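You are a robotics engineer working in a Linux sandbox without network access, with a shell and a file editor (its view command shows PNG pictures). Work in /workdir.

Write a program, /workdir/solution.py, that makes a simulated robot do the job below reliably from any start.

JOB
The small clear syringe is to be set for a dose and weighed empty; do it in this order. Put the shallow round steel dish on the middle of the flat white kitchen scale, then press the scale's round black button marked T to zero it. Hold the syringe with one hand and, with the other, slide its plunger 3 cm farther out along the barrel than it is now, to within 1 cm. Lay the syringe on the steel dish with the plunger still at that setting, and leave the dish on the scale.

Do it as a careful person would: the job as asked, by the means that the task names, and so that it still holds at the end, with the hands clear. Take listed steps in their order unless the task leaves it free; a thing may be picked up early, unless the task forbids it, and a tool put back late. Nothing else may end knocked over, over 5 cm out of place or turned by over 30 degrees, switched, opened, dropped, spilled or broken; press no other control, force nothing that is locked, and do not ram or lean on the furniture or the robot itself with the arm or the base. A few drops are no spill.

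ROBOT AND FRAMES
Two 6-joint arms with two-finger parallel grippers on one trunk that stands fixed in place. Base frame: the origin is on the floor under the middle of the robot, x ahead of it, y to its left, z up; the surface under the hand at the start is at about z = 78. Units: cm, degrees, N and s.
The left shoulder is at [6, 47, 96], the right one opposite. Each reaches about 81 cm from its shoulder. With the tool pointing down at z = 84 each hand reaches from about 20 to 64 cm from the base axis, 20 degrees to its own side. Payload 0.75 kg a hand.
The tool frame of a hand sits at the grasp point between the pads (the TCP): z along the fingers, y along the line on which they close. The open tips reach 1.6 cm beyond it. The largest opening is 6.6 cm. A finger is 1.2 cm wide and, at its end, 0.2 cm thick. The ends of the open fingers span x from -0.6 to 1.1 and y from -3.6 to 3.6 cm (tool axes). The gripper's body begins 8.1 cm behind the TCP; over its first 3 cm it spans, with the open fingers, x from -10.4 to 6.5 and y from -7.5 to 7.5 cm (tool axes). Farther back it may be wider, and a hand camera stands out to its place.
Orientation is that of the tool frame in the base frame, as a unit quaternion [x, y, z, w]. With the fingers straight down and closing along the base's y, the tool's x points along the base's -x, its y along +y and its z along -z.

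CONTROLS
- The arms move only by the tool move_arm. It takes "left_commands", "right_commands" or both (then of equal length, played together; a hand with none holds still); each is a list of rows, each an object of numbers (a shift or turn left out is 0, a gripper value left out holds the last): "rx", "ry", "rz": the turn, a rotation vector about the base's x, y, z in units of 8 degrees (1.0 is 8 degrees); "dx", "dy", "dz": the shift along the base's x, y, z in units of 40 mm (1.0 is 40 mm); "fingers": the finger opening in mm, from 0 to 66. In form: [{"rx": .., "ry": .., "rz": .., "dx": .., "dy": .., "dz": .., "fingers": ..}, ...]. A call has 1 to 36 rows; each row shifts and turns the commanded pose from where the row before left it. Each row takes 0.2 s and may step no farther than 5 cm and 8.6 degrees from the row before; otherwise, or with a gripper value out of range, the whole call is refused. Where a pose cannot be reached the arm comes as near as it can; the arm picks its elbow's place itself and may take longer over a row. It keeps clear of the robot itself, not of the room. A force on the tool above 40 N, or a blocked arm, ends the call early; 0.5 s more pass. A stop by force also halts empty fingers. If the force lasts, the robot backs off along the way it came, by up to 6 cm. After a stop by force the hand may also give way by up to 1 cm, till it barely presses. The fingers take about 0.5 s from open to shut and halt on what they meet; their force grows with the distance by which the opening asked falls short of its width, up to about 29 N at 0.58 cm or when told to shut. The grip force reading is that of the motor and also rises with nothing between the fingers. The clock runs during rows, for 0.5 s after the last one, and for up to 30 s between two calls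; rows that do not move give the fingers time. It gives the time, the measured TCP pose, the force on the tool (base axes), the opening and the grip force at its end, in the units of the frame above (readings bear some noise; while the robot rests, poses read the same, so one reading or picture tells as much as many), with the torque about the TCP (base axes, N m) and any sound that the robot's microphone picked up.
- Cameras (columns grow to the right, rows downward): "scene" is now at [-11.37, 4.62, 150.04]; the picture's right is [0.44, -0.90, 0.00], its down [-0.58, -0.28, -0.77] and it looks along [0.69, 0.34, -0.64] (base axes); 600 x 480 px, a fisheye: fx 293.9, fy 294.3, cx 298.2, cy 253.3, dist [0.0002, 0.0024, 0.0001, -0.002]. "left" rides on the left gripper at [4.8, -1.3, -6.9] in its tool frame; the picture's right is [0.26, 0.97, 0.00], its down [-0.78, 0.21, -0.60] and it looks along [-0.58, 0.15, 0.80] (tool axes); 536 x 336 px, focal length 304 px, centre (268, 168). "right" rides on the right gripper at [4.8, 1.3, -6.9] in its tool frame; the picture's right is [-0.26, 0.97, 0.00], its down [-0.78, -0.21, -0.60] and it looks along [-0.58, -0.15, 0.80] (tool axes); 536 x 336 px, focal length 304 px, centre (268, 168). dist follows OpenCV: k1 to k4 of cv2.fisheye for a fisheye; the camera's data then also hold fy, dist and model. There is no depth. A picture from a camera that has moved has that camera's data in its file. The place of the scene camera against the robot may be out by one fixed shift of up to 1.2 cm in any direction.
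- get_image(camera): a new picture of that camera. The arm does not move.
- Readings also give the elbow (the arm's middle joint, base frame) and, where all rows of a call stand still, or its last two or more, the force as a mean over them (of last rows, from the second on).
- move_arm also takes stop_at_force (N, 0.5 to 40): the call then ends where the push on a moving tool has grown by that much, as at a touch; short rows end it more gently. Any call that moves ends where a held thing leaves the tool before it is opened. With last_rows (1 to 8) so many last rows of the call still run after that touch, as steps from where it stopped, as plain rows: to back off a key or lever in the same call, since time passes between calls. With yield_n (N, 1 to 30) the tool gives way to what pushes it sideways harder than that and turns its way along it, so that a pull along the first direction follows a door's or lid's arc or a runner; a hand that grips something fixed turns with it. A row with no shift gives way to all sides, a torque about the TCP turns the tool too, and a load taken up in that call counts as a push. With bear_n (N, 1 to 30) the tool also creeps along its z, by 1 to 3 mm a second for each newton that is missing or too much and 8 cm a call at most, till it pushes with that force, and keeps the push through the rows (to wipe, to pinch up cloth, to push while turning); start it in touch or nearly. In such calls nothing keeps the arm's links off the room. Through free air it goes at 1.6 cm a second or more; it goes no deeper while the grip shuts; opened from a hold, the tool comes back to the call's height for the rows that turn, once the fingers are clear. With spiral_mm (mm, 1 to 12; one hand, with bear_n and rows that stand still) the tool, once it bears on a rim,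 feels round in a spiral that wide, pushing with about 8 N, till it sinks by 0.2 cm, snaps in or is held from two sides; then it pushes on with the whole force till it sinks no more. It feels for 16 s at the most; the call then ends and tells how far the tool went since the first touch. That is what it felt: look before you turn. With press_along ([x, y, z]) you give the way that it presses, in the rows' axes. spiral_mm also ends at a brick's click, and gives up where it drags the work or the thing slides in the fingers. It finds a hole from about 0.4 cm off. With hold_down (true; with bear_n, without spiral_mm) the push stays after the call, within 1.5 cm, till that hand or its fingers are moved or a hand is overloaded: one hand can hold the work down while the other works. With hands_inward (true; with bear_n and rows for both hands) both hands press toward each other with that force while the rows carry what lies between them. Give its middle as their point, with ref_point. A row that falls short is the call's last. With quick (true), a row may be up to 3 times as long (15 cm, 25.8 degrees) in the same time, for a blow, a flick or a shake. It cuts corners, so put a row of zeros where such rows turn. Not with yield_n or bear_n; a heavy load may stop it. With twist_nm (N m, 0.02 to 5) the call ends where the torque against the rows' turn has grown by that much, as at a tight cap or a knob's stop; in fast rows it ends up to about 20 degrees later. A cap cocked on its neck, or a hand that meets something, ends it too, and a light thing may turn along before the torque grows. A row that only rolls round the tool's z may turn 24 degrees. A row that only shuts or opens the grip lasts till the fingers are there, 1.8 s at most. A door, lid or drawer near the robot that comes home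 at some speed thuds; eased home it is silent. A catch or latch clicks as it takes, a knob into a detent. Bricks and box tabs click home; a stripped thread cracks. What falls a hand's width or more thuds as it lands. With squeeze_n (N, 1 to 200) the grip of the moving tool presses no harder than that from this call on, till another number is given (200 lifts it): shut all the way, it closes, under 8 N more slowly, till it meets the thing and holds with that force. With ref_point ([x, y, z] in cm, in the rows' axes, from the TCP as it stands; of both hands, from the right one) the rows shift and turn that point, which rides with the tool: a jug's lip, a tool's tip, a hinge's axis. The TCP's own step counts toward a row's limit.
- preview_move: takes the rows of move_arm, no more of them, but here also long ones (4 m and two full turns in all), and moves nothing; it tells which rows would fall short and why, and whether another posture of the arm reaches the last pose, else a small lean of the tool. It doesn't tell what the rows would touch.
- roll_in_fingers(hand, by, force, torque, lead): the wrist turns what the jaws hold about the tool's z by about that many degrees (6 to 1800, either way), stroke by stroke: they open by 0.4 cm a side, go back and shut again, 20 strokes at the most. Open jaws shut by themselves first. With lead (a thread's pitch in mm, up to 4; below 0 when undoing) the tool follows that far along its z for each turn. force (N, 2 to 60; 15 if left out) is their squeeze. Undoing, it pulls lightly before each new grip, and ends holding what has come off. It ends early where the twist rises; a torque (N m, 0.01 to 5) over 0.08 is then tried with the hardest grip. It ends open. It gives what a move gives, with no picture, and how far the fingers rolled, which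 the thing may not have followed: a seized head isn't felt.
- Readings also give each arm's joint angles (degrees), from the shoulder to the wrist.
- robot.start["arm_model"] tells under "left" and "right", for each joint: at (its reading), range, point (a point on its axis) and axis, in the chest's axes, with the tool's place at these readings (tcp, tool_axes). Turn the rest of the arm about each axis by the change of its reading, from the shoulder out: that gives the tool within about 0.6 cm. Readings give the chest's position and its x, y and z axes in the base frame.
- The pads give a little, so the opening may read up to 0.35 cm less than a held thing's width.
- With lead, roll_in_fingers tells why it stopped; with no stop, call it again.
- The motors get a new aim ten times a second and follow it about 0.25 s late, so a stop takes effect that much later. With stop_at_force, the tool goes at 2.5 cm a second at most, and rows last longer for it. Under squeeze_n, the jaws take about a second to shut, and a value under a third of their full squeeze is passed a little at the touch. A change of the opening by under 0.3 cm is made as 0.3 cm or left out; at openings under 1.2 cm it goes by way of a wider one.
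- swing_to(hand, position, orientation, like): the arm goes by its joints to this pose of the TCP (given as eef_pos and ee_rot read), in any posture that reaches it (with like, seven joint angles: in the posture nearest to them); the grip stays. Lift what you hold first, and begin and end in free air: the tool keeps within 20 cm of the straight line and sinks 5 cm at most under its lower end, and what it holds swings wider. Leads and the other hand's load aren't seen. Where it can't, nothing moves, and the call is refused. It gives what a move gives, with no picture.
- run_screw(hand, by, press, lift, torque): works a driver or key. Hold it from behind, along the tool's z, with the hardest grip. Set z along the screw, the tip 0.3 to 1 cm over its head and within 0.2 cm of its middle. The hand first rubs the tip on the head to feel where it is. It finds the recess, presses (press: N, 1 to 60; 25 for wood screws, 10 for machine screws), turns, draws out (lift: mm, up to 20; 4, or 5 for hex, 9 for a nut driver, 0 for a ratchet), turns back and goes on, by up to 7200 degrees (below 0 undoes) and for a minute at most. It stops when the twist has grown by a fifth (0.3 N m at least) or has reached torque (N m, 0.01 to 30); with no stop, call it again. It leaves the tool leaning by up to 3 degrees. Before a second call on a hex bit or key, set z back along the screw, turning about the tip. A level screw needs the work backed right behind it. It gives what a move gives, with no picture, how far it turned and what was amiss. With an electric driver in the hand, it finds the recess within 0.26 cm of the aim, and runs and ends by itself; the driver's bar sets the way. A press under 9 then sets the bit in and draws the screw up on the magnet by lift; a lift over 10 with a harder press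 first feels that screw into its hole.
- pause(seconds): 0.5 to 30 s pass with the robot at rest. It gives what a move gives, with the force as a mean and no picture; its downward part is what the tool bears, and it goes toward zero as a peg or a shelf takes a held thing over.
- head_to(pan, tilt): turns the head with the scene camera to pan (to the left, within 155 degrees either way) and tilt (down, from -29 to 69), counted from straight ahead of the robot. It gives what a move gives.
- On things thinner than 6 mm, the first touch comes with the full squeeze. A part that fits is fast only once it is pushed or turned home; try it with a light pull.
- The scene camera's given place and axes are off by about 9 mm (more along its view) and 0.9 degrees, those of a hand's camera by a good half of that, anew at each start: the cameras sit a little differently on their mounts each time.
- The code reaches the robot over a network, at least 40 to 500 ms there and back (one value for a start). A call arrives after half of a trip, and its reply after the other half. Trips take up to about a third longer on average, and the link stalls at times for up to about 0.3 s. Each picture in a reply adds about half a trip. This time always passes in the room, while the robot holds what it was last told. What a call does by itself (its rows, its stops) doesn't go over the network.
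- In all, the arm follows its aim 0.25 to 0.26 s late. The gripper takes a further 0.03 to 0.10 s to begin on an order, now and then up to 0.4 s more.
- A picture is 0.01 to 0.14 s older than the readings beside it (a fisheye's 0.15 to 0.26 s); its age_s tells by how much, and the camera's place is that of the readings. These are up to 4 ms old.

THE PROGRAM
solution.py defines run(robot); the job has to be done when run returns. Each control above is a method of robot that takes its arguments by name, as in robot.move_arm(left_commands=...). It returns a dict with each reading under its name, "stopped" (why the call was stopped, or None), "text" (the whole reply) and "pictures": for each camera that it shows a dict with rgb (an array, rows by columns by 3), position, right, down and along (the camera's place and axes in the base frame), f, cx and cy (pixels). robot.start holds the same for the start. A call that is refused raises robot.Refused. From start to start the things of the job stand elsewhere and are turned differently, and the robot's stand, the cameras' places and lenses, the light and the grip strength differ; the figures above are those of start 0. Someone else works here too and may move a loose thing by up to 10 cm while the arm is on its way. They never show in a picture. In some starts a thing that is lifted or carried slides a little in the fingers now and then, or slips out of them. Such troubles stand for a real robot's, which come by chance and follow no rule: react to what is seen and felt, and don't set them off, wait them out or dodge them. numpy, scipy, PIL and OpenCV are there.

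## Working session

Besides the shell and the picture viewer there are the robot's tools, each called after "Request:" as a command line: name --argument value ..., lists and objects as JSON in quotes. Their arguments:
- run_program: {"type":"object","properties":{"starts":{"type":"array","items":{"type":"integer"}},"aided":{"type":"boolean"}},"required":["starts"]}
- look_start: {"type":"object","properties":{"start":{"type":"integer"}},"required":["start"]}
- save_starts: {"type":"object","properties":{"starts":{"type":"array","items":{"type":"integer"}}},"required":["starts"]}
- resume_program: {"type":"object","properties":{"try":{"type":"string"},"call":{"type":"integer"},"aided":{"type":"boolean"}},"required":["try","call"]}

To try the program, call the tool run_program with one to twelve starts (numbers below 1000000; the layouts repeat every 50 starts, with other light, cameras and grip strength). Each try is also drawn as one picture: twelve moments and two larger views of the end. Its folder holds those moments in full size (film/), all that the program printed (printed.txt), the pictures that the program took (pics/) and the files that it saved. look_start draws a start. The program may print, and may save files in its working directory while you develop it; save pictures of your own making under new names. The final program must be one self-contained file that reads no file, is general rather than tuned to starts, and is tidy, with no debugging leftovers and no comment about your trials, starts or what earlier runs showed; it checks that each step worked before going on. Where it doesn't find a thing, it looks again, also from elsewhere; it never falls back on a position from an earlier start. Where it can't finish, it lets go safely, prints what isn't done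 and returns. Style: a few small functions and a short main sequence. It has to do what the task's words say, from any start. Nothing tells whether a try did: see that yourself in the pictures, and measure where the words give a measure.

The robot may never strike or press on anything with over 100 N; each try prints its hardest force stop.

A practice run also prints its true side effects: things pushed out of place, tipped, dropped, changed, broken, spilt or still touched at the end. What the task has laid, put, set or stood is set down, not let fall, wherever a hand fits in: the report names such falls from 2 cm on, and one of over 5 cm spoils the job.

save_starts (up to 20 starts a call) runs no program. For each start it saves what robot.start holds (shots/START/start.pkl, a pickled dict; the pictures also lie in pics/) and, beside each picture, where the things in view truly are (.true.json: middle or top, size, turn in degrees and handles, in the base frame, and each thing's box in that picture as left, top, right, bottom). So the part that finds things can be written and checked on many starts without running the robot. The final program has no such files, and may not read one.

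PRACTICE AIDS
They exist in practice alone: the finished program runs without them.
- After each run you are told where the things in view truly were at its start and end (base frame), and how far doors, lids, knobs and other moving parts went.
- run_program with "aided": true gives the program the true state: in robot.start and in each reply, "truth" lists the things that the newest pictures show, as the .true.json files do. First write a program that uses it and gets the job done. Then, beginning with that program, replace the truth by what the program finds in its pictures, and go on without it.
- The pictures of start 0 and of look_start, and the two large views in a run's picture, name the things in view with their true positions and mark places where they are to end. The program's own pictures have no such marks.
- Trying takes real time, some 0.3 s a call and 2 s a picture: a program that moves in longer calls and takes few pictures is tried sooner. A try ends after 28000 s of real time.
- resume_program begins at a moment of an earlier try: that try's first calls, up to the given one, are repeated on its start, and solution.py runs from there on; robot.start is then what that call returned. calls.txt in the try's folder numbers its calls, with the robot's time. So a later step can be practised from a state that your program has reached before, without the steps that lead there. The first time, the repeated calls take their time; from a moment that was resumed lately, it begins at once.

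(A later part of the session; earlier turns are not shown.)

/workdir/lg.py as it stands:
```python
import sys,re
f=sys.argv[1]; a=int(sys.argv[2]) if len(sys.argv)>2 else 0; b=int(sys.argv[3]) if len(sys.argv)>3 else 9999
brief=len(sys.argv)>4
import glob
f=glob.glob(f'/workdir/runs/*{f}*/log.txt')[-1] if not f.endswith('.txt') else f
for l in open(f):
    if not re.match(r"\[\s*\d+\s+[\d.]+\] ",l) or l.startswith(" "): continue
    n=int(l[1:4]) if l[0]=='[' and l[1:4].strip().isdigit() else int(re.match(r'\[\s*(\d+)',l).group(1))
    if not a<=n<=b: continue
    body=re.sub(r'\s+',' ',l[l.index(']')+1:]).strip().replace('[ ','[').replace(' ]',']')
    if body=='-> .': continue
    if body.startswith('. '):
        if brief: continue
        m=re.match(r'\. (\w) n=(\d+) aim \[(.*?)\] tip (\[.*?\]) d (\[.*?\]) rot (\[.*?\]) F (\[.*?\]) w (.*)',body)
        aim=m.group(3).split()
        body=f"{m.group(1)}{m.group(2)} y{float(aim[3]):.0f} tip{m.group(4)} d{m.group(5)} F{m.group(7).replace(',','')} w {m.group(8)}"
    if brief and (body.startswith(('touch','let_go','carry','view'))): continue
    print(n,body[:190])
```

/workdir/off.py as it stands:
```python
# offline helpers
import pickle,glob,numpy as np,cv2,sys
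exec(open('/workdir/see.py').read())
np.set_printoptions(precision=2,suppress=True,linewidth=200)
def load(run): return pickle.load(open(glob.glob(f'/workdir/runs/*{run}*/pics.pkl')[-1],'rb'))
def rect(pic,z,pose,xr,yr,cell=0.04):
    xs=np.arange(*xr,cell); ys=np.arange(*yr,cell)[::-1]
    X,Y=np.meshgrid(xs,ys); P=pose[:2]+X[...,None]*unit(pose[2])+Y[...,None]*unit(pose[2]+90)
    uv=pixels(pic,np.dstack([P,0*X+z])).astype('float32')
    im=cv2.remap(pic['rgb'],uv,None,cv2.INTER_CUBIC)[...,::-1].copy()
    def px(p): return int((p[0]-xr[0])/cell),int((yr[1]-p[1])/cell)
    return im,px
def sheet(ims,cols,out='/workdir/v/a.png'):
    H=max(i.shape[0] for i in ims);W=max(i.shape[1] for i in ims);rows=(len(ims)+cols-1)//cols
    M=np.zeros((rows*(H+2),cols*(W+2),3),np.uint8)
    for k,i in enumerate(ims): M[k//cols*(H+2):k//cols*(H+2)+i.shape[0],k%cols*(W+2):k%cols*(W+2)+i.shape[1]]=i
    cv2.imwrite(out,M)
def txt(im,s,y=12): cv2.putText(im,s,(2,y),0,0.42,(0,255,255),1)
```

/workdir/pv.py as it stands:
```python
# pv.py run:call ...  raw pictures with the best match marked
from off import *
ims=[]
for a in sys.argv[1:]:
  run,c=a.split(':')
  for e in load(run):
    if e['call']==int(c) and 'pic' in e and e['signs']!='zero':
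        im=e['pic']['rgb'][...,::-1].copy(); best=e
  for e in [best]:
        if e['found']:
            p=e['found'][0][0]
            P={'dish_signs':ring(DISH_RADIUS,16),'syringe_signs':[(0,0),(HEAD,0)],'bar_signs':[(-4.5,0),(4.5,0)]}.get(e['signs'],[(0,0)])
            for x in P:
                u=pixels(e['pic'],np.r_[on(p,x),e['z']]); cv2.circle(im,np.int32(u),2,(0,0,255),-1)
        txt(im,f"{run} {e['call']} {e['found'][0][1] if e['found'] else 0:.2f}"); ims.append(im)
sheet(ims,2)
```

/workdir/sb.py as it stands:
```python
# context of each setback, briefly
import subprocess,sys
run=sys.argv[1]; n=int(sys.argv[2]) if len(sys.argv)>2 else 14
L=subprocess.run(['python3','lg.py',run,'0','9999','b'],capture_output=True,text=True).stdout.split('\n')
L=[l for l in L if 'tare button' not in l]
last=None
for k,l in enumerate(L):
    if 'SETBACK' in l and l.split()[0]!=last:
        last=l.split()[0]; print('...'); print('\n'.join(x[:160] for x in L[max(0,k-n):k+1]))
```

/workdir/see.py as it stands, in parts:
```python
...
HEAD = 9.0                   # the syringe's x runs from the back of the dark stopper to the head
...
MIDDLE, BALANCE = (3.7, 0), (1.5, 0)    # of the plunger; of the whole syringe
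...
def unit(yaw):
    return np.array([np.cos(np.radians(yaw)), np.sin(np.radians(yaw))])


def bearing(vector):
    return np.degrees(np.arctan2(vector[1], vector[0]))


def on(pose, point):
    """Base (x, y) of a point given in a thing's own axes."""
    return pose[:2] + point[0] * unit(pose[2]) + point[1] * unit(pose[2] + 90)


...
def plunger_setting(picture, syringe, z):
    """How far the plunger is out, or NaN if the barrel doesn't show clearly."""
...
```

Request:
run_program --starts '[36,37,38,39]' --aided true

```text
start 36: the program ran to its end; ended at 532 s after 439 calls; force stops 0; side effects: none; picture: runs/015_start36/film.png
truly, at the start (base frame, cm): screw dish middle [32.1, -6.4, 79.2], turned 93.0 degrees; kitchen scale pan top [45.0, 10.2, 79.8], turned 180.0 degrees; kitchen scale tare button middle [39.5, 20.6, 79.9], slid to -0.0 (shut 0.0, open 0.2); syringe middle [43.1, -20.7, 78.8], turned -179.0 degrees; syringe plunger middle [39.7, -20.8, 78.9], slid to 1.0 (shut 0.0, open 5.4); kitchen scale middle [45.0, 12.0, 78.9], turned 180.0 degrees; cup size dial middle [56.8, -52.5, 105.6], turned to 0.0 degrees (shut 0.0, open 120.0); striped mug middle [58.6, -40.9, 82.5], turned -149.0 degrees; espresso cup middle [63.0, 5.0, 80.8], turned -160.0 degrees; torch switch middle [66.3, -11.5, 81.6], slid to -0.0 (shut 0.0, open 0.6)
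truly, at the end (base frame, cm): screw dish middle [45.2, 10.2, 81.0], turned 95.0 degrees; kitchen scale pan top [45.0, 10.2, 79.8], turned 180.0 degrees; kitchen scale tare button middle [39.5, 20.6, 79.9], slid to -0.0 (shut 0.0, open 0.2); syringe middle [45.2, 11.8, 82.9], turned -85.0 degrees; syringe plunger middle [45.7, 5.6, 82.6], slid to 3.87 (shut 0.0, open 5.4); cup size dial middle [56.8, -52.5, 105.6], turned to 0.0 degrees (shut 0.0, open 120.0); drip grid middle [46.0, -59.9, 81.3], turned 180.0 degrees; kitchen scale middle [45.0, 12.0, 78.9], turned 180.0 degrees; striped mug middle [58.6, -40.9, 82.5], turned -149.0 degrees; pliers middle [60.2, 39.2, 78.8], turned 158.0 degrees; drip tray middle [55.2, -61.3, 80.5], slid to 11.5 (shut 0.0, open 23.0); casing screw middle [63.6, 26.9, 78.2], turned -125.0 degrees; flat brush middle [65.8, -32.7, 78.4], turned -170.0 degrees; blue screwdriver middle [68.7, -25.6, 78.7], turned -172.0 degrees; grounds box middle [59.0, -62.4, 83.3], turned 180.0 degrees; flat screwdriver middle [63.0, 49.5, 79.5], turned -163.0 degrees
truly, parts that move: kitchen scale tare button slides from 0 (shut) to 2 (open) mm: -0 at the start, -0 to 2 on the way, -0 at the end; syringe plunger slides from 0 (shut) to 54 (open) mm: 10 at the start, 10 to 40.4 on the way, 38.7 at the end; cup size dial turns from 0 (shut) to 120 (open) degrees: 0 at the start, 0 to 0 on the way, 0 at the end; torch switch slides from 0 (shut) to 6 (open) mm: -0 at the start, -0 to -0 on the way, -0 at the end; coffee spout slides from 0 (shut) to 12 (open) mm: 0 at the start, 0 to 0 on the way, 0 at the end; drip tray slides from 0 (shut) to 230 (open) mm: 115 at the start, 115 to 115 on the way, 115 at the end; aroma dial turns from 0 (shut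) to 120 (open) degrees: 0 at the start, 0 to 0 on the way, 0 at the end
moved dish with right to [45.36 10.65]
test drop in lay_syringe at 0.75 height 7.0
Setback: test drop
Setback: the left hand didn't get to its place
Setback: the left hand didn't get to its place
Done.
calls 439 pics 82 time 532.1

start 37: the program ran to its end; ended at 692 s after 438 calls; force stops 0; side effects: none; picture: runs/015_start37/film.png
truly, at the start (base frame, cm): screw dish middle [29.1, -2.6, 79.2], turned 5.0 degrees; kitchen scale pan top [45.0, 10.2, 79.8], turned 180.0 degrees; kitchen scale tare button middle [39.5, 20.6, 79.9], slid to -0.0 (shut 0.0, open 0.2); syringe middle [42.4, -14.5, 78.8], turned 120.0 degrees; syringe plunger middle [40.7, -11.6, 78.9], slid to 1.0 (shut 0.0, open 5.4); kitchen scale middle [45.0, 12.0, 78.9], turned 180.0 degrees; torch switch middle [66.3, -11.5, 81.6], slid to -0.0 (shut 0.0, open 0.6); espresso cup middle [63.0, 5.0, 80.8], turned -160.0 degrees; pocket torch middle [67.2, -11.1, 79.7], turned 20.0 degrees; blue screwdriver middle [68.7, -25.6, 78.7], turned -172.0 degrees; casing screw middle [60.7, 28.7, 78.2], turned -20.0 degrees; striped mug middle [58.6, -40.9, 82.5], turned -149.0 degrees; casing screw middle [63.6, 26.9, 78.2], turned -125.0 degrees; espresso cup middle [71.0, 10.0, 80.8], turned -90.0 degrees; flat brush middle [65.8, -32.7, 78.4], turned -170.0 degrees
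truly, at the end (base frame, cm): screw dish middle [45.5, 10.0, 81.0], turned -2.0 degrees; kitchen scale pan top [45.0, 10.2, 79.8], turned 180.0 degrees; syringe middle [39.5, 6.2, 80.6], turned -60.0 degrees; syringe plunger middle [42.6, 0.8, 80.7], slid to 3.82 (shut 0.0, open 5.4); cup size dial middle [56.8, -52.5, 105.6], turned to 0.0 degrees (shut 0.0, open 120.0); kitchen scale middle [45.0, 12.0, 78.9], turned 180.0 degrees; drip grid middle [46.0, -59.9, 81.3], turned 180.0 degrees; striped mug middle [58.6, -40.9, 82.5], turned -149.0 degrees; casing screw middle [60.7, 28.7, 78.2], turned -20.0 degrees; pliers middle [60.2, 39.2, 78.8], turned 158.0 degrees; casing screw middle [63.6, 26.9, 78.2], turned -125.0 degrees; drip tray middle [55.2, -61.3, 80.5], slid to 11.5 (shut 0.0, open 23.0); aroma dial middle [56.7, -68.5, 105.3], turned to 0.0 degrees (shut 0.0, open 120.0); flat brush middle [65.8, -32.7, 78.4], turned -170.0 degrees; flat screwdriver middle [63.0, 49.5, 79.5], turned -163.0 degrees; blue screwdriver middle [68.7, -25.6, 78.7], turned -172.0 degrees
truly, parts that move: kitchen scale tare button slides from 0 (shut) to 2 (open) mm: -0 at the start, -0 to 2 on the way, -0 at the end; syringe plunger slides from 0 (shut) to 54 (open) mm: 10 at the start, 9.9 to 38.2 on the way, 38.2 at the end; torch switch slides from 0 (shut) to 6 (open) mm: -0 at the start, -0 to -0 on the way, -0 at the end; cup size dial turns from 0 (shut) to 120 (open) degrees: 0 at the start, 0 to 0 on the way, 0 at the end; power key slides from 0 (shut) to 2 (open) mm: -0 at the start, -0 to -0 on the way, -0 at the end; coffee spout slides from 0 (shut) to 12 (open) mm: 0 at the start, 0 to 0 on the way, 0 at the end; coffee key slides from 0 (shut) to 2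 (open) mm: -0 at the start, -0 to -0 on the way, -0 at the end; rinse key slides from 0 (shut) to 2 (open) mm: -0 at the start, -0 to -0 on the way, -0 at the end
moved dish with right to [45.28 11.15]
test drop in lay_syringe at 0.75 height 7.2
Setback: test drop
Setback: a thing is no longer where it was seen
Setback: a thing is no longer where it was seen
Setback: a thing is no longer where it was seen
Setback: a thing is no longer where it was seen
Setback: a thing is no longer where it was seen
Setback: a thing is no longer where it was seen
Setback: a thing is no longer where it was seen
Not done: plunger set and syringe on the dish
calls 438 pics 107 time 692.4

start 38: the program ran to its end; ended at 833 s after 560 calls; force stops 0; side effects: none; picture: runs/015_start38/film.png
truly, at the start (base frame, cm): screw dish middle [28.9, -5.5, 79.2], turned -20.0 degrees; kitchen scale pan top [45.0, 15.2, 79.8], turned 180.0 degrees; kitchen scale tare button middle [39.5, 25.6, 79.9], slid to -0.0 (shut 0.0, open 0.2); syringe middle [43.7, -19.0, 78.8], turned 147.0 degrees; syringe plunger middle [40.8, -17.2, 78.9], slid to 1.0 (shut 0.0, open 5.4); kitchen scale middle [45.0, 17.0, 78.9], turned 180.0 degrees; striped mug middle [58.6, -35.9, 82.5], turned -149.0 degrees; torch switch middle [66.3, -6.5, 81.6], slid to -0.0 (shut 0.0, open 0.6); blue screwdriver middle [68.7, -20.6, 78.7], turned -172.0 degrees; pocket torch middle [67.2, -6.1, 79.7], turned 20.0 degrees; cup size dial middle [56.8, -47.5, 105.6], turned to 0.0 degrees (shut 0.0, open 120.0); flat brush middle [65.8, -27.7, 78.4], turned -170.0 degrees; espresso cup middle [63.0, 10.0, 80.8], turned -160.0 degrees
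truly, at the end (base frame, cm): screw dish middle [44.7, 15.4, 81.0], turned -27.0 degrees; kitchen scale pan top [45.0, 15.2, 79.8], turned 180.0 degrees; kitchen scale tare button middle [39.5, 25.6, 79.9], slid to -0.0 (shut 0.0, open 0.2); syringe middle [44.6, 16.5, 82.8], turned -89.0 degrees; syringe plunger middle [44.7, 11.0, 82.7], slid to 3.13 (shut 0.0, open 5.4); cup size dial middle [56.8, -47.5, 105.6], turned to 0.0 degrees (shut 0.0, open 120.0); kitchen scale middle [45.0, 17.0, 78.9], turned 180.0 degrees; drip grid middle [46.0, -54.9, 81.3], turned 180.0 degrees; striped mug middle [58.6, -35.9, 82.5], turned -149.0 degrees; drip tray middle [55.2, -56.3, 80.5], slid to 11.5 (shut 0.0, open 23.0); pliers middle [60.2, 44.2, 78.8], turned 158.0 degrees; casing screw middle [63.6, 31.9, 78.2], turned -125.0 degrees; grounds box middle [59.0, -57.4, 83.3], turned 180.0 degrees; casing screw middle [67.1, 34.2, 78.2], turned -80.0 degrees; flat brush middle [65.8, -27.7, 78.4], turned -170.0 degrees
truly, parts that move: kitchen scale tare button slides from 0 (shut) to 2 (open) mm: -0 at the start, -0 to 2 on the way, -0 at the end; syringe plunger slides from 0 (shut) to 54 (open) mm: 10 at the start, 2.1 to 31.3 on the way, 31.3 at the end; torch switch slides from 0 (shut) to 6 (open) mm: -0 at the start, -0 to -0 on the way, -0 at the end; cup size dial turns from 0 (shut) to 120 (open) degrees: 0 at the start, 0 to 0 on the way, 0 at the end; coffee spout slides from 0 (shut) to 12 (open) mm: 0 at the start, 0 to 0 on the way, 0 at the end; power key slides from 0 (shut) to 2 (open) mm: -0 at the start, -0 to -0 on the way, -0 at the end; coffee key slides from 0 (shut) to 2 (open) mm: -0 at the start, -0 to -0 on the way, -0 at the end; rinse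 key slides from 0 (shut) to 2 (open) mm: -0 at the start, -0 to -0 on the way, -0 at the end
moved dish with right to [45. -6.]
moved dish with left to [45.2  14.99]
moved dish with left to [45.05 15.06]
test drop in lay_syringe at 0.75 height 7.4
Setback: test drop
Setback: the left hand didn't close on the thing
Setback: the left hand didn't close on the thing
Setback: the left hand was stopped: stopped in row 3 (left hand): the held thing left the tool; the commanded pose is now the measured one
Done.
calls 560 pics 86 time 833.2

start 39: the program ran to its end; ended at 684 s after 528 calls; force stops 0; side effects: none; picture: runs/015_start39/film.png
truly, at the start (base frame, cm): screw dish middle [34.0, -10.1, 79.2], turned -61.0 degrees; kitchen scale pan top [50.0, 10.2, 79.8], turned 180.0 degrees; syringe middle [48.7, -16.7, 78.8], turned -101.0 degrees; syringe plunger middle [48.0, -20.1, 78.9], slid to 1.0 (shut 0.0, open 5.4); striped mug middle [63.6, -40.9, 82.5], turned -149.0 degrees; drip grid middle [51.0, -59.9, 81.3], turned 180.0 degrees; flat brush middle [70.8, -32.7, 78.4], turned -170.0 degrees; blue screwdriver middle [73.7, -25.6, 78.7], turned -172.0 degrees; kitchen scale middle [50.0, 12.0, 78.9], turned 180.0 degrees; drip tray middle [60.2, -61.3, 80.5], slid to 11.5 (shut 0.0, open 23.0); grounds box middle [64.0, -62.4, 83.3], turned 180.0 degrees; aroma dial middle [61.7, -68.5, 105.3], turned to 0.0 degrees (shut 0.0, open 120.0); torch switch middle [71.3, -11.5, 81.6], slid to -0.0 (shut 0.0, open 0.6); pocket torch middle [72.2, -11.2, 79.7], turned 20.0 degrees; grey screwdriver middle [84.9, -23.0, 79.1], turned -178.0 degrees
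truly, at the end (base frame, cm): screw dish middle [50.1, 9.8, 81.0], turned -61.0 degrees; kitchen scale pan top [50.0, 10.2, 79.8], turned -180.0 degrees; kitchen scale tare button middle [44.5, 20.6, 79.9], slid to -0.0 (shut 0.0, open 0.2); syringe middle [49.7, 11.3, 82.9], turned -89.0 degrees; syringe plunger middle [49.8, 5.0, 82.6], slid to 3.94 (shut 0.0, open 5.4); cup size dial middle [61.8, -52.5, 105.6], turned to 0.0 degrees (shut 0.0, open 120.0); kitchen scale middle [50.0, 12.0, 78.9], turned -180.0 degrees; drip grid middle [51.0, -59.9, 81.3], turned 180.0 degrees; striped mug middle [63.6, -40.9, 82.5], turned -149.0 degrees; pliers middle [65.2, 39.2, 78.8], turned 158.0 degrees
truly, parts that move: syringe plunger slides from 0 (shut) to 54 (open) mm: 10 at the start, 10 to 39.9 on the way, 39.4 at the end; drip tray slides from 0 (shut) to 230 (open) mm: 115 at the start, 115 to 115 on the way, 115 at the end; aroma dial turns from 0 (shut) to 120 (open) degrees: 0 at the start, 0 to 0 on the way, 0 at the end; torch switch slides from 0 (shut) to 6 (open) mm: -0 at the start, -0 to -0 on the way, -0 at the end; kitchen scale tare button slides from 0 (shut) to 2 (open) mm: -0 at the start, -0 to 2 on the way, -0 at the end; cup size dial turns from 0 (shut) to 120 (open) degrees: 0 at the start, 0 to 0 on the way, 0 at the end
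moved dish with right to [37. -4.]
moved dish with left to [50.02 10.5 ]
test drop in lay_syringe at 0.75 height 6.9
Setback: test drop
Setback: the right hand didn't close on the thing
Setback: the left hand didn't get to its place
Done.
calls 528 pics 86 time 683.9
```

```bash
cd /workdir && python3 lg.py 015_start38 0 9999 b | grep -v "tare button" | grep -E "SETB|^[0-9]+ (move_|slide|lay|grip|tare|stage|lies|measure|plunger_s)|truth syringe|truth screw" | uniq | cut -c1-150 | head -90
```

```text
16 tare .
28 truth screw dish [28.9, -5.5, 79.2] -20.0
32 move_dish . right [45. -6.]
36 truth screw dish [28.9, -5.5, 79.2] -20.0
36 truth syringe [43.7, -19.0, 78.8] 147.0
36 truth syringe plunger [40.8, -17.2, 78.9] None
36 grip right [26.1 -8.35] 78.00 (0.12, 0.80)
72 truth screw dish [45.3, -7.0, 79.2] -37.0
72 move_dish . left [45.2 14.99]
76 truth screw dish [45.3, -7.0, 79.2] -37.0
76 truth syringe [43.7, -19.0, 78.8] 147.0
76 truth syringe plunger [40.8, -17.2, 78.9] None
76 grip left [42.85 -3.73] 78.00 (0.12, 0.80)
111 truth screw dish [44.9, 15.4, 81.0] -21.0
115 truth screw dish [43.4, 20.6, 81.0] -21.0
115 truth syringe [43.7, -19.0, 78.8] 147.0
115 truth syringe plunger [40.8, -17.2, 78.9] None
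137 truth screw dish [43.5, 20.5, 81.0] -21.0
137 move_dish . left [45.05 15.06]
141 truth screw dish [43.5, 20.5, 81.0] -21.0
141 truth syringe [43.7, -19.0, 78.8] 147.0
141 truth syringe plunger [40.8, -17.2, 78.9] None
141 grip left [39.99 22.88] 79.80 (0.12, 0.80)
175 truth screw dish [44.8, 15.5, 81.0] -26.0
179 truth screw dish [44.8, 15.5, 81.0] -26.0
179 truth syringe [43.7, -19.0, 78.8] 147.0
179 truth syringe plunger [40.8, -17.2, 78.9] None
199 truth screw dish [44.8, 15.5, 81.0] -26.0
203 stage_syringe .
209 truth syringe [43.7, -19.0, 78.8] 147.0
209 truth syringe plunger [40.8, -17.2, 78.9] None
213 move_syringe . right [33. -4. -90.] [0. 0.]
213 grip_syringe . right (1.50, 0) -31.15 [0. 0.]
217 truth screw dish [44.8, 15.5, 81.0] -26.0
217 truth syringe [43.7, -19.0, 78.8] 147.0
217 truth syringe plunger [40.8, -17.2, 78.9] None
217 grip right [43.59 -18.61] 78.00 (0.35, 2.10)
248 truth syringe [32.8, -6.1, 78.8] -90.0
248 truth syringe plunger [32.8, -8.7, 78.8] None
248 measure .
250 plunger_setting . [32.53 -3.61 -91.12] 78.85
252 plunger_setting . [32.57 -3.62 -91.23] 78.85
252 truth syringe [32.8, -6.1, 78.8] -90.0
252 truth syringe plunger [32.8, -8.7, 78.8] None
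252 slide_plunger . 3.00
253 grip_syringe . left (-0.30, 0) 88.77 [-0.47 -21.99]
257 truth screw dish [44.8, 15.5, 81.0] -26.0
257 truth syringe [32.8, -6.1, 78.8] -90.0
257 truth syringe plunger [32.8, -8.7, 78.8] None
257 grip left [32.78 -4.11] 78.00 (0.35, 2.10)
274 grip_syringe . right (8.65, 0) -91.23 [0.64 29.99]
278 truth screw dish [44.8, 15.5, 81.0] -26.0
278 truth syringe [32.9, -6.2, 78.8] -91.0
278 truth syringe plunger [32.9, -8.8, 78.9] None
278 grip right [32.33 -12.4] 78.00 (0.35, 2.10)
304 measure .
309 plunger_setting . [32.44 -6.95 -91.35] 78.85
311 plunger_setting . [32.52 -6.9 -91.63] 78.85
311 truth syringe [32.8, -6.3, 78.8] -90.0
311 truth syringe plunger [32.8, -11.8, 78.9] None
311 lay_syringe .
316 truth screw dish [44.8, 15.5, 81.0] -26.0
316 grip_syringe . left (-0.30, 0) 88.37 [-0.63 -21.99]
320 truth screw dish [44.8, 15.5, 81.0] -26.0
320 truth syringe [32.8, -6.3, 78.8] -90.0
320 truth syringe plunger [32.8, -11.8, 78.9] None
320 grip left [32.71 -7.28] 78.00 (0.35, 2.10)
337 SETBACK test drop
340 lies_on_dish .
346 stage_syringe .
366 truth syringe [35.2, 5.5, 78.8] -40.0
366 truth syringe plunger [39.4, 1.9, 78.9] None
370 move_syringe . left [31. 1. -90.] [0. -0.]
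370 grip_syringe . left (5, 0) -40.52 [0. -0.]
374 truth screw dish [44.8, 15.5, 81.0] -26.0
374 truth syringe [35.2, 5.5, 78.8] -40.0
374 truth syringe plunger [39.4, 1.9, 78.9] None
374 grip left [39.21 1.47] 78.00 (0.35, 2.10)
387 SETBACK the left hand didn't close on the thing
389 lies_on_dish .
396 stage_syringe .
398 truth syringe [35.0, 5.8, 78.8] -40.0
398 truth syringe plunger [39.2, 2.2, 78.9] None
402 move_syringe . left [31. 1. -90.] [0. -0.]
402 grip_syringe . left (5, 0) -40.95 [0. -0.]
406 truth screw dish [44.8, 15.5, 81.0] -26.0
406 truth syringe [35.0, 5.8, 78.8] -40.0
406 truth syringe plunger [39.2, 2.2, 78.9] None
406 grip left [38.84 1.89] 78.00 (0.35, 2.10)
420 SETBACK the left hand didn't close on the thing
```

```bash
cd /workdir && python3 sb.py 015_start37 22 | sed -n 24,48p
```

```text
226 SETBACK test drop
...
243 locate syringe_signs z=83.00 r=4 NONE [([49.01, 9.83, -152.1], 0.48, 1.0, 0.0), ([46.92, 13.3, -122.21], 0.48, 1.0, 0.0)] 0.1s
243 -> False
243 set_dose .
243 stage_syringe .
243 find_syringe .
246 locate syringe_signs z=78.85 r=8 [([24.1, -9.7, -170.62], 0.67, 0.54, 0.0), ([25.95, -15.42, -4.03], 0.37, 0.97, 0.0)] 0.4s
248 locate syringe_signs z=78.85 r=8 [([24.02, -12.78, -89.5], 0.65, 1.0, 0.0), ([24.09, -18.97, 90.92], 0.6, 1.0, 0.0)] 0.6s
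250 locate syringe_signs z=78.85 r=8 NONE [([24.52, -24.35, 90.9], 0.61, 1.0, 0.0), ([24.38, -15.53, -89.14], 0.56, 1.0, 0.0)] 0.6s
254 matches bar_signs z=78.85 [([44.29, 2.73, -59.15], 0.2, 1.0), ([44.41, 21.85, 0.62], 0.2, 1.0), ([70.33, -30.72, 13.37], 0.19, 1.0), ([41.14, -23.1, 36.93],
257 matches bar_signs z=78.85 [([44.74, 2.55, -59.53], 0.23, 1.0), ([44.98, 21.69, 0.67], 0.17, 1.0), ([47.52, -2.57, -64.37], 0.15, 1.0), ([51.09, 15.92, 2.3],
259 locate syringe_signs z=78.85 r=8 [([24.01, -29.91, 1.37], 0.67, 1.0, 0.0), ([29.01, -29.78, 1.23], 0.59, 1.0, 0.0)] 0.6s
259 locate syringe_signs z=78.85 r=1 [([24.01, -29.9, 1.28], 0.67, 1.0, 0.0)] 0.0s
259 -> right
259 truth syringe [39.5, 6.2, 80.6] -60.0
259 truth syringe plunger [42.6, 0.8, 80.7] None
259 bare_spot . . cost .
263 locate scale_signs z=79.80 r=5 [([45.59, 13.33, 90.0], 0.86, 1.0, 0.0), ([49.07, 13.32, 88.17], 0.53, 1.0, 0.0)] 0.1s
263 -> [32. -5.]
263 move_syringe . right [32. -5. -90.] [0. 0.]
263 grip_syringe . right (1.50, 0) 181.28 [0. 0.]
266 confirm right [24.01 -29.9 1.28] syringe_signs 78.85
267 locate syringe_signs z=78.85 r=2 NONE [([24.0, -27.57, -11.67], 0.62, 0.6, 0.0), ([26.59, -30.22, 6.52], 0.43, 0.43, 0.0)] 0.1s
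267 SETBACK a thing is no longer where it was seen
```

```bash
cd /workdir && python3 lg.py 015_start38 213 248 | grep -v "tare b" | cut -c1-130 | grep -v "truth screw"; python3 pv.py 015_start38:217 015_start38:248 015_start37:248 015_start37:259
```

```text
213 locate scale_signs z=79.80 r=5 [([45.65, 18.79, 89.99], 0.87, 1.0, 0.0), ([45.74, 11.27, 94.18], 0.41, 1.0, 0.0)] 0.0s
213 -> [33. -4.]
213 move_syringe . right [33. -4. -90.] [0. 0.]
213 grip_syringe . right (1.50, 0) -31.15 [0. 0.]
214 r9 y-31 tip[43.32 -19. 88.15] d[-0.51 -0.27 0.15] F[-10.9 -8.3 -0.8] w 6.59 0.0
215 r2 y-31 tip[43.76 -18.68 83.34] d[-0.07 0.05 0.84] F[2.6 0.4 4.8] w 6.59 0.0
216 r3 y-31 tip[43.65 -18.76 82.95] d[-0.18 -0.03 0.45] F[0.0 0.4 2.9] w 3.78 0.2
216 confirm right [45.11 -19.5 -211.15] syringe_signs 78.85
217 locate syringe_signs z=78.85 r=2 [([44.88, -19.36, -210.12], 0.94, 0.6, 0.0)] 0.0s
217 -> [44.88 -19.36 -210.12]
217 truth syringe [43.7, -19.0, 78.8] 147.0
217 truth syringe plunger [40.8, -17.2, 78.9] None
217 grip right [43.59 -18.61] 78.00 (0.35, 2.10)
217 touch right [43.59 -18.61 78.01]
218 r2 y-31 tip[43.71 -18.54 82.15] d[-0.06 0.03 0.85] F[2.8 1.2 6.2] w 3.78 0.1
219 r2 y-31 tip[43.58 -18.62 80.91] d[-0.07 0.01 0.81] F[2.0 1.5 5.2] w 3.78 0.1
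220 r2 y-31 tip[43.54 -18.65 79.7] d[-0.12 -0.03 0.8] F[2.4 1.7 4.9] w 3.78 0.1
221 r1 y-31 tip[43.53 -18.62 79.18] d[-0.17 -0.05 0.67] F[-0.5 0.3 5.2] w 3.78 0.1
222 r2 y-31 tip[43.54 -18.65 78.82] d[-0.18 -0.08 0.56] F[-1.7 0.1 3.9] w 3.78 0.1
223 r2 y-31 tip[43.57 -18.65 78.66] d[-0.17 -0.1 0.65] F[-0.6 -0.6 4.6] w 3.78 0.1
224 r2 y-31 tip[43.58 -18.64 78.37] d[-0.17 -0.11 0.61] F[0.0 -0.7 4.6] w 3.78 0.0
225 r2 y-31 tip[43.55 -18.58 78.09] d[-0.2 -0.06 0.58] F[-2.0 -2.3 4.0] w 3.78 0.0
226 r2 y-31 tip[43.53 -18.62 77.87] d[-0.24 -0.1 0.61] F[-7.8 -4.6 5.9] w 3.78 0.1
227 r2 y-31 tip[43.54 -18.61 77.86] d[-0.23 -0.09 0.85] F[-3.5 -2.4 10.0] w 3.84 0.8
228 r2 y-31 tip[43.52 -18.62 77.87] d[-0.25 -0.1 0.11] F[3.9 3.0 1.3] w 3.78 0.1
228 -> 77.86
229 r3 y-31 tip[43.39 -18.76 77.83] d[-0.38 -0.23 0.07] F[1.5 1.8 0.1] w 1.54 18.5
229 -> -0.02
229 -> -0.02
229 carry right [33. -5.5] 90.00 [0. 0.] 81.28
230 r4 y-31 tip[43.04 -18.97 79.87] d[-0.73 -0.44 -1.34] F[-1.7 -1.2 -8.3] w 1.54 18.6
231 r2 y-31 tip[43.11 -18.93 81.21] d[-0.66 -0.41 -1.4] F[-1.2 0.3 -8.0] w 1.54 18.5
232 r18 y90 tip[32.88 -5.68 82.94] d[-0.12 -0.18 0.32] F[-8.6 -14.5 0.3] w 1.54 18.6
232 touch right [33. -5.5 77.98]
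233 r2 y90 tip[32.86 -5.62 81.81] d[-0.26 -0.31 0.4] F[-8.2 -13.7 2.3] w 1.54 18.3
234 r2 y90 tip[33.01 -5.38 80.78] d[-0.25 -0.18 0.57] F[-3.8 -6.0 4.2] w 1.54 18.4
235 r2 y90 tip[33.13 -5.1 80.06] d[-0.12 0.21 1.04] F[2.0 2.7 7.4] w 1.57 18.7
236 r1 y90 tip[33.01 -5.42 79.25] d[-0.12 0.29 1.01] F[1.3 3.4 7.6] w 1.57 18.6
237 r2 y90 tip[33.01 -5.45 79.01] d[-0.11 0.27 1.02] F[1.3 4.4 6.8] w 1.54 18.7
238 r2 y90 tip[32.99 -5.46 78.78] d[-0.14 0.26 1.04] F[0.9 4.0 6.6] w 1.54 18.9
239 r2 y90 tip[32.95 -5.54 78.58] d[-0.18 0.18 1.09] F[2.4 4.5 6.1] w 1.54 18.8
240 r2 y90 tip[32.9 -5.61 78.21] d[-0.23 0.1 0.97] F[-1.1 -2.1 7.5] w 1.57 18.7
241 r2 y90 tip[32.91 -5.58 78.1] d[-0.21 0.13 1.11] F[-3.9 -4.0 8.9] w 1.54 19.3
242 r3 y90 tip[32.79 -5.86 78.12] d[-0.33 -0.14 0.12] F[-4.2 -6.1 0.2] w 1.54 18.5
242 -> 78.10
242 let_go right
243 r3 y90 tip[32.85 -5.93 78.11] d[-0.27 -0.22 0.11] F[-4.8 -4.9 0.5] w 3.74 0.1
244 r6 y90 tip[32.7 -6.19 84.57] d[-0.43 -0.48 -1.42] F[0.0 0.3 -7.8] w 3.74 0.0
245 r3 y90 tip[32.68 -6.26 84.68] d[-0.44 -0.54 -1.31] F[0.7 0.1 -8.1] w 6.56 0.1
245 find_syringe .
245 view right [33. -7.7 78.85] gap=12
246 r2 y90 tip[32.82 -6.04 87.55] d[-0.31 -0.32 -1.45] F[-0.2 0.2 -7.9] w 6.56 0.0
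247 r5 y56 tip[28.54 -11.35 88.94] d[-0.03 0.04 -0.43] F[9.4 13.9 -1.7] w 6.56 0.1
248 locate syringe_signs z=78.85 r=8 [([33.01, -3.36, -90.81], 0.88, 1.0, 0.0), ([32.92, -12.54, 90.62], 0.65, 1.0, 0.0)] 0.6s
248 locate syringe_signs z=78.85 r=1 [([33.01, -3.36, -90.91], 0.88, 1.0, 0.0)] 0.1s
248 -> right
248 truth syringe [32.8, -6.1, 78.8] -90.0
248 truth syringe plunger [32.8, -8.7, 78.8] None
248 measure .
248 view right [33.03 -2.16 78.85] -90.91 [0.48 30.] 11
```

View /workdir/v/a.png

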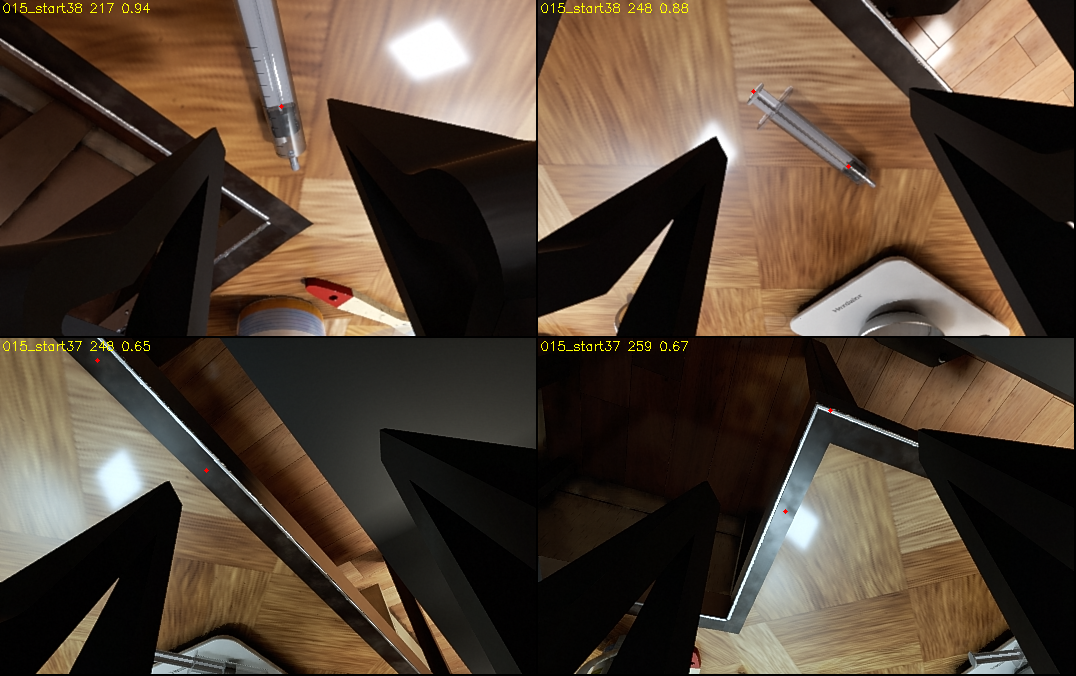

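```bash
cd /workdir && cat off.py; cat t9.py | head -40; grep -n "" runs/015_start38/log.txt | sed -n '/\[232/,/\[243/p' | cut -c1-220 | head -16; python3 - <<'E'
import pickle,glob
s=pickle.load(open(sorted(glob.glob('/workdir/shots/*/start.pkl'))[0],'rb'))
for j in s['arm_model']['right']['joints'] if 'joints' in s['arm_model']['right'] else s['arm_model']['right'].items(): print(j)
E
```

```text
# offline helpers
import pickle,glob,numpy as np,cv2,sys
exec(open('/workdir/see.py').read())
np.set_printoptions(precision=2,suppress=True,linewidth=200)
def load(run): return pickle.load(open(glob.glob(f'/workdir/runs/*{run}*/pics.pkl')[-1],'rb'))
def rect(pic,z,pose,xr,yr,cell=0.04):
    xs=np.arange(*xr,cell); ys=np.arange(*yr,cell)[::-1]
    X,Y=np.meshgrid(xs,ys); P=pose[:2]+X[...,None]*unit(pose[2])+Y[...,None]*unit(pose[2]+90)
    uv=pixels(pic,np.dstack([P,0*X+z])).astype('float32')
    im=cv2.remap(pic['rgb'],uv,None,cv2.INTER_CUBIC)[...,::-1].copy()
    def px(p): return int((p[0]-xr[0])/cell),int((yr[1]-p[1])/cell)
    return im,px
def sheet(ims,cols,out='/workdir/v/a.png'):
    H=max(i.shape[0] for i in ims);W=max(i.shape[1] for i in ims);rows=(len(ims)+cols-1)//cols
    M=np.zeros((rows*(H+2),cols*(W+2),3),np.uint8)
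    for k,i in enumerate(ims): M[k//cols*(H+2):k//cols*(H+2)+i.shape[0],k%cols*(W+2):k%cols*(W+2)+i.shape[1]]=i
    cv2.imwrite(out,M)
def txt(im,s,y=12): cv2.putText(im,s,(2,y),0,0.42,(0,255,255),1)
from off import *
run=sys.argv[1]; calls=[int(c) for c in sys.argv[2:]]
ims=[]
for e in load(run):
    if e['signs']=='syringe_signs' and e['call'] in calls:
        p=e['found'][0][0]
        im,px=rect(e['pic'],e['z'],p,(-8,11),(-2.6,2.6),0.02)
        for x in (0,HEAD): cv2.line(im,px((x,-2.6)),px((x,-1.6)),(0,0,255),1)
        cv2.line(im,px((-8,0)),px((-7.3,0)),(0,0,255),1);cv2.line(im,px((10,0)),px((11,0)),(0,0,255),1)
        txt(im,f"{e['call']} {p}"); ims.append(im)
sheet(ims,1)
394:[232  334.9]         . r n=18 aim [33.   -5.5  82.62 90.    0.    0.  ] tip [32.88 -5.68 82.94] d [-0.12 -0.18  0.32] rot [ 0.3  1.2 -0.4] F [-8.6, -14.5, 0.3] w 1.54 18.6
395:[232  334.9]       touch right [33.   -5.5  77.98]
396:[233  336.2]         . r n=2 aim [33.12 -5.32 81.42 90.    0.    0.  ] tip [32.86 -5.62 81.81] d [-0.26 -0.31  0.4 ] rot [-0.1  1.4 -0.2] F [-8.2, -13.7, 2.3] w 1.54 18.3
397:[234  337.4]         . r n=2 aim [33.26 -5.19 80.22 90.    0.    0.  ] tip [33.01 -5.38 80.78] d [-0.25 -0.18  0.57] rot [ 0.2  1.3 -0.2] F [-3.8, -6.0, 4.2] w 1.54 18.4
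398:[235  338.7]         . r n=2 aim [33.25 -5.32 79.02 90.    0.    0.  ] tip [33.13 -5.1  80.06] d [-0.12  0.21  1.04] rot [ 0.7  0.9 -0.1] F [2.0, 2.7, 7.4] w 1.57 18.7
399:[236  339.6]         . r n=1 aim [33.12 -5.71 78.24 90.    0.    0.  ] tip [33.01 -5.42 79.25] d [-0.12  0.29  1.01] rot [1.  0.8 0. ] F [1.3, 3.4, 7.6] w 1.57 18.6
400:[237  340.8]         . r n=2 aim [33.12 -5.71 77.99 90.    0.    0.  ] tip [33.01 -5.45 79.01] d [-0.11  0.27  1.02] rot [0.9 0.7 0.1] F [1.3, 4.4, 6.8] w 1.54 18.7
401:[238  342.1]         . r n=2 aim [33.12 -5.71 77.74 90.    0.    0.  ] tip [32.99 -5.46 78.78] d [-0.14  0.26  1.04] rot [0.9 0.9 0.1] F [0.9, 4.0, 6.6] w 1.54 18.9
402:[239  343.3]         . r n=2 aim [33.12 -5.71 77.49 90.    0.    0.  ] tip [32.95 -5.54 78.58] d [-0.18  0.18  1.09] rot [0.9 0.9 0.1] F [2.4, 4.5, 6.1] w 1.54 18.8
403:[240  344.5]         . r n=2 aim [33.12 -5.71 77.24 90.    0.    0.  ] tip [32.9  -5.61 78.21] d [-0.23  0.1   0.97] rot [0.7 0.9 0.1] F [-1.1, -2.1, 7.5] w 1.57 18.7
404:[241  345.8]         . r n=2 aim [33.12 -5.71 76.99 90.    0.    0.  ] tip [32.91 -5.58 78.1 ] d [-0.21  0.13  1.11] rot [0.7 1.  0.1] F [-3.9, -4.0, 8.9] w 1.54 19.3
405:[242  347.2]         . r n=3 aim [33.12 -5.71 78.   90.    0.    0.  ] tip [32.79 -5.86 78.12] d [-0.33 -0.14  0.12] rot [0.1 1.4 0.1] F [-4.2, -6.1, 0.2] w 1.54 18.5
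406:[242  347.2]         -> 78.10
407:[242  347.2]       let_go right
408:[243  348.9]         . r n=3 aim [33.12 -5.71 78.   90.    0.    0.  ] tip [32.85 -5.93 78.11] d [-0.27 -0.22  0.11] rot [0.  1.4 0.1] F [-4.8, -4.9, 0.5] w 3.74 0.1
('at', [42.37, 14.5, 0.0, 80.11, -0.02, 86.15, 42.25])
('range', [[-175.0, 175.0], [-104.0, 70.0], [0.0, 0.0], [2.0, 178.0], [-175.0, 175.0], [-105.0, 126.0], [-175.0, 175.0]])
('point', [[6.0, -47.0, -4.81], [6.0, -47.0, 0.0], [6.0, -47.0, 0.0], [15.81, -38.05, 27.55], [30.54, -24.62, 25.95], [37.9, -17.9, 25.14], [37.8, -17.99, 14.67]])
('axis', [[0.0, 0.0, 1.0], [-0.6739, 0.7388, 0.0], [0.0, 0.0, 0.0], [-0.6739, 0.7388, 0.0], [0.7364, 0.6718, -0.0803], [-0.674, 0.7388, -0.0003], [-0.0095, -0.009, -0.9999]])
('slides', [False, False, False, False, False, False, False])
('tcp', [37.72, -18.08, 5.17])
('tool_axes', [[-1.0, -0.0013, 0.0087], [-0.0014, 1.0, -0.009], [-0.0087, -0.009, -0.9999]])
```

```bash
cd /workdir && cat > t19.py <<'E'
from off import *
import re
ims=[]
for d in sorted(glob.glob('runs/0*')):
    if not re.search(sys.argv[1],d): continue
    E=[e for e in load(d[5:]+'') if e['signs']=='syringe_signs' and e['z']>82 and e.get('result') is not None and e['found'][0][1]>0.62] if glob.glob(d+'/pics.pkl') else []
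    for e in E[-1:]:
        p=e['found'][0][0]
        im,px=rect(e['pic'],e['z'],p,(-8,11),(-2.6,2.6),0.03)
        for x in (0,HEAD): cv2.line(im,px((x,-2.6)),px((x,-1.9)),(0,0,255),1)
        t=e['truth']; s=np.linalg.norm(np.subtract(t['syringe']['centre'],t['syringe plunger']['centre']))-2.4
        txt(im,f"{d[5:]} {e['call']} fit {e['found'][0][1]:.2f} s={s:.1f}"); ims.append(im)
sheet(ims[:14],2)
E
python3 t19.py '01[034]_'
```

```text
(no output)
```

View /workdir/v/a.png

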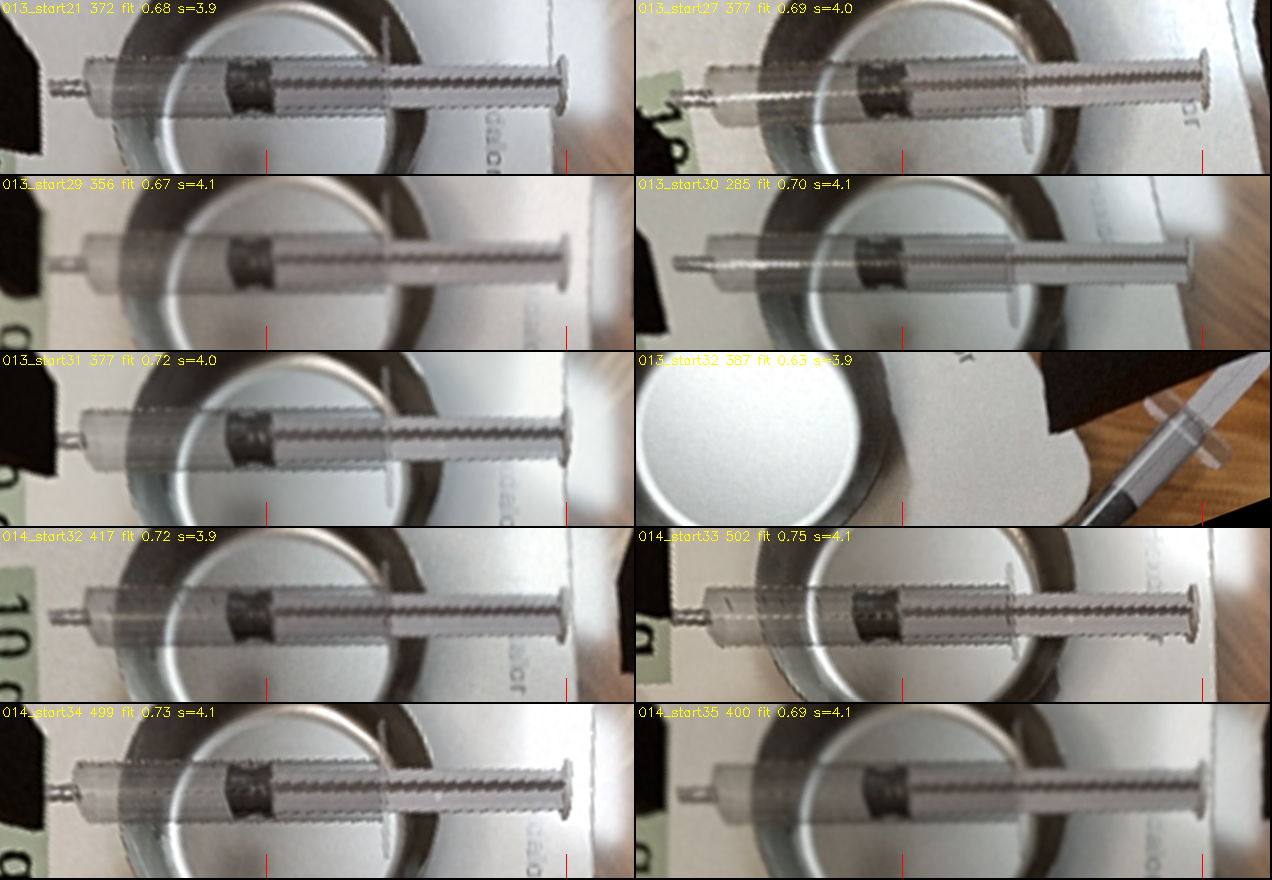

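```bash
cd /workdir && cat > t20.py <<'E'
# collect syringe pictures with truth
from off import *
import re
out=[]
for d in sorted(glob.glob('runs/0*')):
    if not re.search('0(0[89]|1\\d)_',d) or not glob.glob(d+'/pics.pkl'): continue
    seen=set()
    for e in pickle.load(open(d+'/pics.pkl','rb'))[::-1]:
        if e['signs']!='syringe_signs' or e['call'] in seen or not e['found'] or 'syringe' not in e['truth'] or 'syringe plunger' not in e['truth']: continue
        seen.add(e['call'])
        t=e['truth']; a,b=np.array(t['syringe']['centre']),np.array(t['syringe plunger']['centre'])
        s=np.linalg.norm(a-b)-2.4; yaw=bearing(b-a); p=e['found'][0][0]
        good=np.linalg.norm(on(p,MIDDLE)-b[:2])<3 and abs((p[2]-yaw+180)%360-180)<15
        out.append(dict(run=d[5:],call=e['call'],pic=e['pic'],z=e['z'],args=e['args'],pose=p,fit=e['found'][0][1],sight=e['found'][0][2],s=s,good=good,truez=a[2],yaw=yaw,mid=b))
pickle.dump(out,open('syr.pkl','wb')); print(len(out),sum(o['good'] for o in out))
E
python3 t20.py; cat > t21.py <<'E'
from off import *
from multiprocessing import Pool
D=pickle.load(open('syr.pkl','rb'))
def f(k):
    e=D[k]; return plunger_setting(e['pic'],e['pose'],e['z'])
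K=[k for k,e in enumerate(D) if e['good'] and e['fit']>0.6 and abs(e['truez']-e['z'])<0.6 and e['args'][1]!=2]
R=Pool(8).map(f,K)
G={}
for k,r in zip(K,R):
    e=D[k]; p=e['pose']; ray=np.r_[p[:2],e['z']]-e['pic']['position']; 
    al=np.degrees(np.arctan2(ray[:2]@unit(p[2]),-ray[2])); ac=np.degrees(np.arctan2(ray[:2]@unit(p[2]+90),-ray[2]))
    kind='dish' if e['z']>82 else 'staged' if e['args'][1]==4 else f'look {int(np.floor(al/12))*12:+d}'
    G.setdefault((kind,round(e['s']/3-1/3)*3+1),[]).append(r-e['s'])
for k in sorted(G):
    v=np.array(G[k]); ok=v[np.isfinite(v)]
    print(k,len(v),'nan',np.isnan(v).sum(),'med %.2f sd %.2f'%(np.median(ok),ok.std()) if len(ok) else '', 'min %.2f max %.2f'%(ok.min(),ok.max()) if len(ok) else '')
E
OMP_NUM_THREADS=1 python3 t21.py; nproc
```

```text
969 778
('dish', 4) 35 nan 35  
('look +0', 1) 6 nan 2 med -0.11 sd 0.18 min -0.34 max 0.16
('look +0', 4) 8 nan 2 med 0.05 sd 0.28 min -0.06 max 0.76
('look +12', 1) 15 nan 13 med -0.28 sd 0.08 min -0.35 max -0.20
('look +12', 4) 7 nan 4 med 0.62 sd 0.02 min 0.59 max 0.65
('look +24', 1) 3 nan 1 med 0.94 sd 0.02 min 0.91 max 0.96
('look +24', 4) 1 nan 1  
('look -12', 1) 26 nan 3 med -0.25 sd 0.14 min -0.45 max 0.06
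('look -12', 4) 23 nan 1 med -0.09 sd 0.12 min -0.25 max 0.20
('look -24', 1) 19 nan 3 med -0.02 sd 0.07 min -0.18 max 0.14
('look -24', 4) 2 nan 1 med 0.07 sd 0.00 min 0.07 max 0.07
('look -36', 1) 109 nan 13 med -0.05 sd 0.13 min -0.31 max 0.46
('look -36', 4) 22 nan 7 med -0.26 sd 0.10 min -0.45 max -0.07
('look -48', 1) 10 nan 2 med -0.14 sd 0.09 min -0.22 max 0.12
('look -48', 4) 2 nan 1 med -0.31 sd 0.00 min -0.31 max -0.31
('staged', 1) 87 nan 1 med 0.10 sd 0.10 min -0.30 max 0.35
('staged', 4) 144 nan 2 med -0.05 sd 0.10 min -0.25 max 0.20
2
```

```bash
cd /workdir && cat > t22.py <<'E'
from off import *
D=pickle.load(open('syr.pkl','rb'))
ims=[];seen=set()
for e in D:
    if not(e['good'] and e['fit']>0.6 and abs(e['truez']-e['z'])<0.6 and e['args'][1]!=2 and e['z']<80): continue
    p=e['pose']; ray=np.r_[p[:2],e['z']]-e['pic']['position']
    al=np.degrees(np.arctan2(ray[:2]@unit(p[2]),-ray[2])); ac=np.degrees(np.arctan2(ray[:2]@unit(p[2]+90),-ray[2]))
    key=(e['run'][4:],round(e['s']))
    if al<float(sys.argv[1]) or al>float(sys.argv[2]) or key in seen: continue
    seen.add(key)
    r=plunger_setting(e['pic'],p,e['z'])
    im,px=rect(e['pic'],e['z'],p,(-8,11),(-2.2,2.2),0.03)
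    for x in (0,HEAD): cv2.line(im,px((x,-2.2)),px((x,-1.5)),(0,0,255),1)
    for x in (-2.6,7.5): cv2.line(im,px((x-e['s'],2.2)),px((x-e['s'],1.7)),(0,255,0),1)
    txt(im,f"{e['run']} al {al:.0f} ac {ac:.0f} s={e['s']:.1f} r={r:.2f}",140); ims.append(im)
    if len(ims)==14: break
sheet(ims,2)
E
python3 t22.py 5 50
```

```text
(no output)
```

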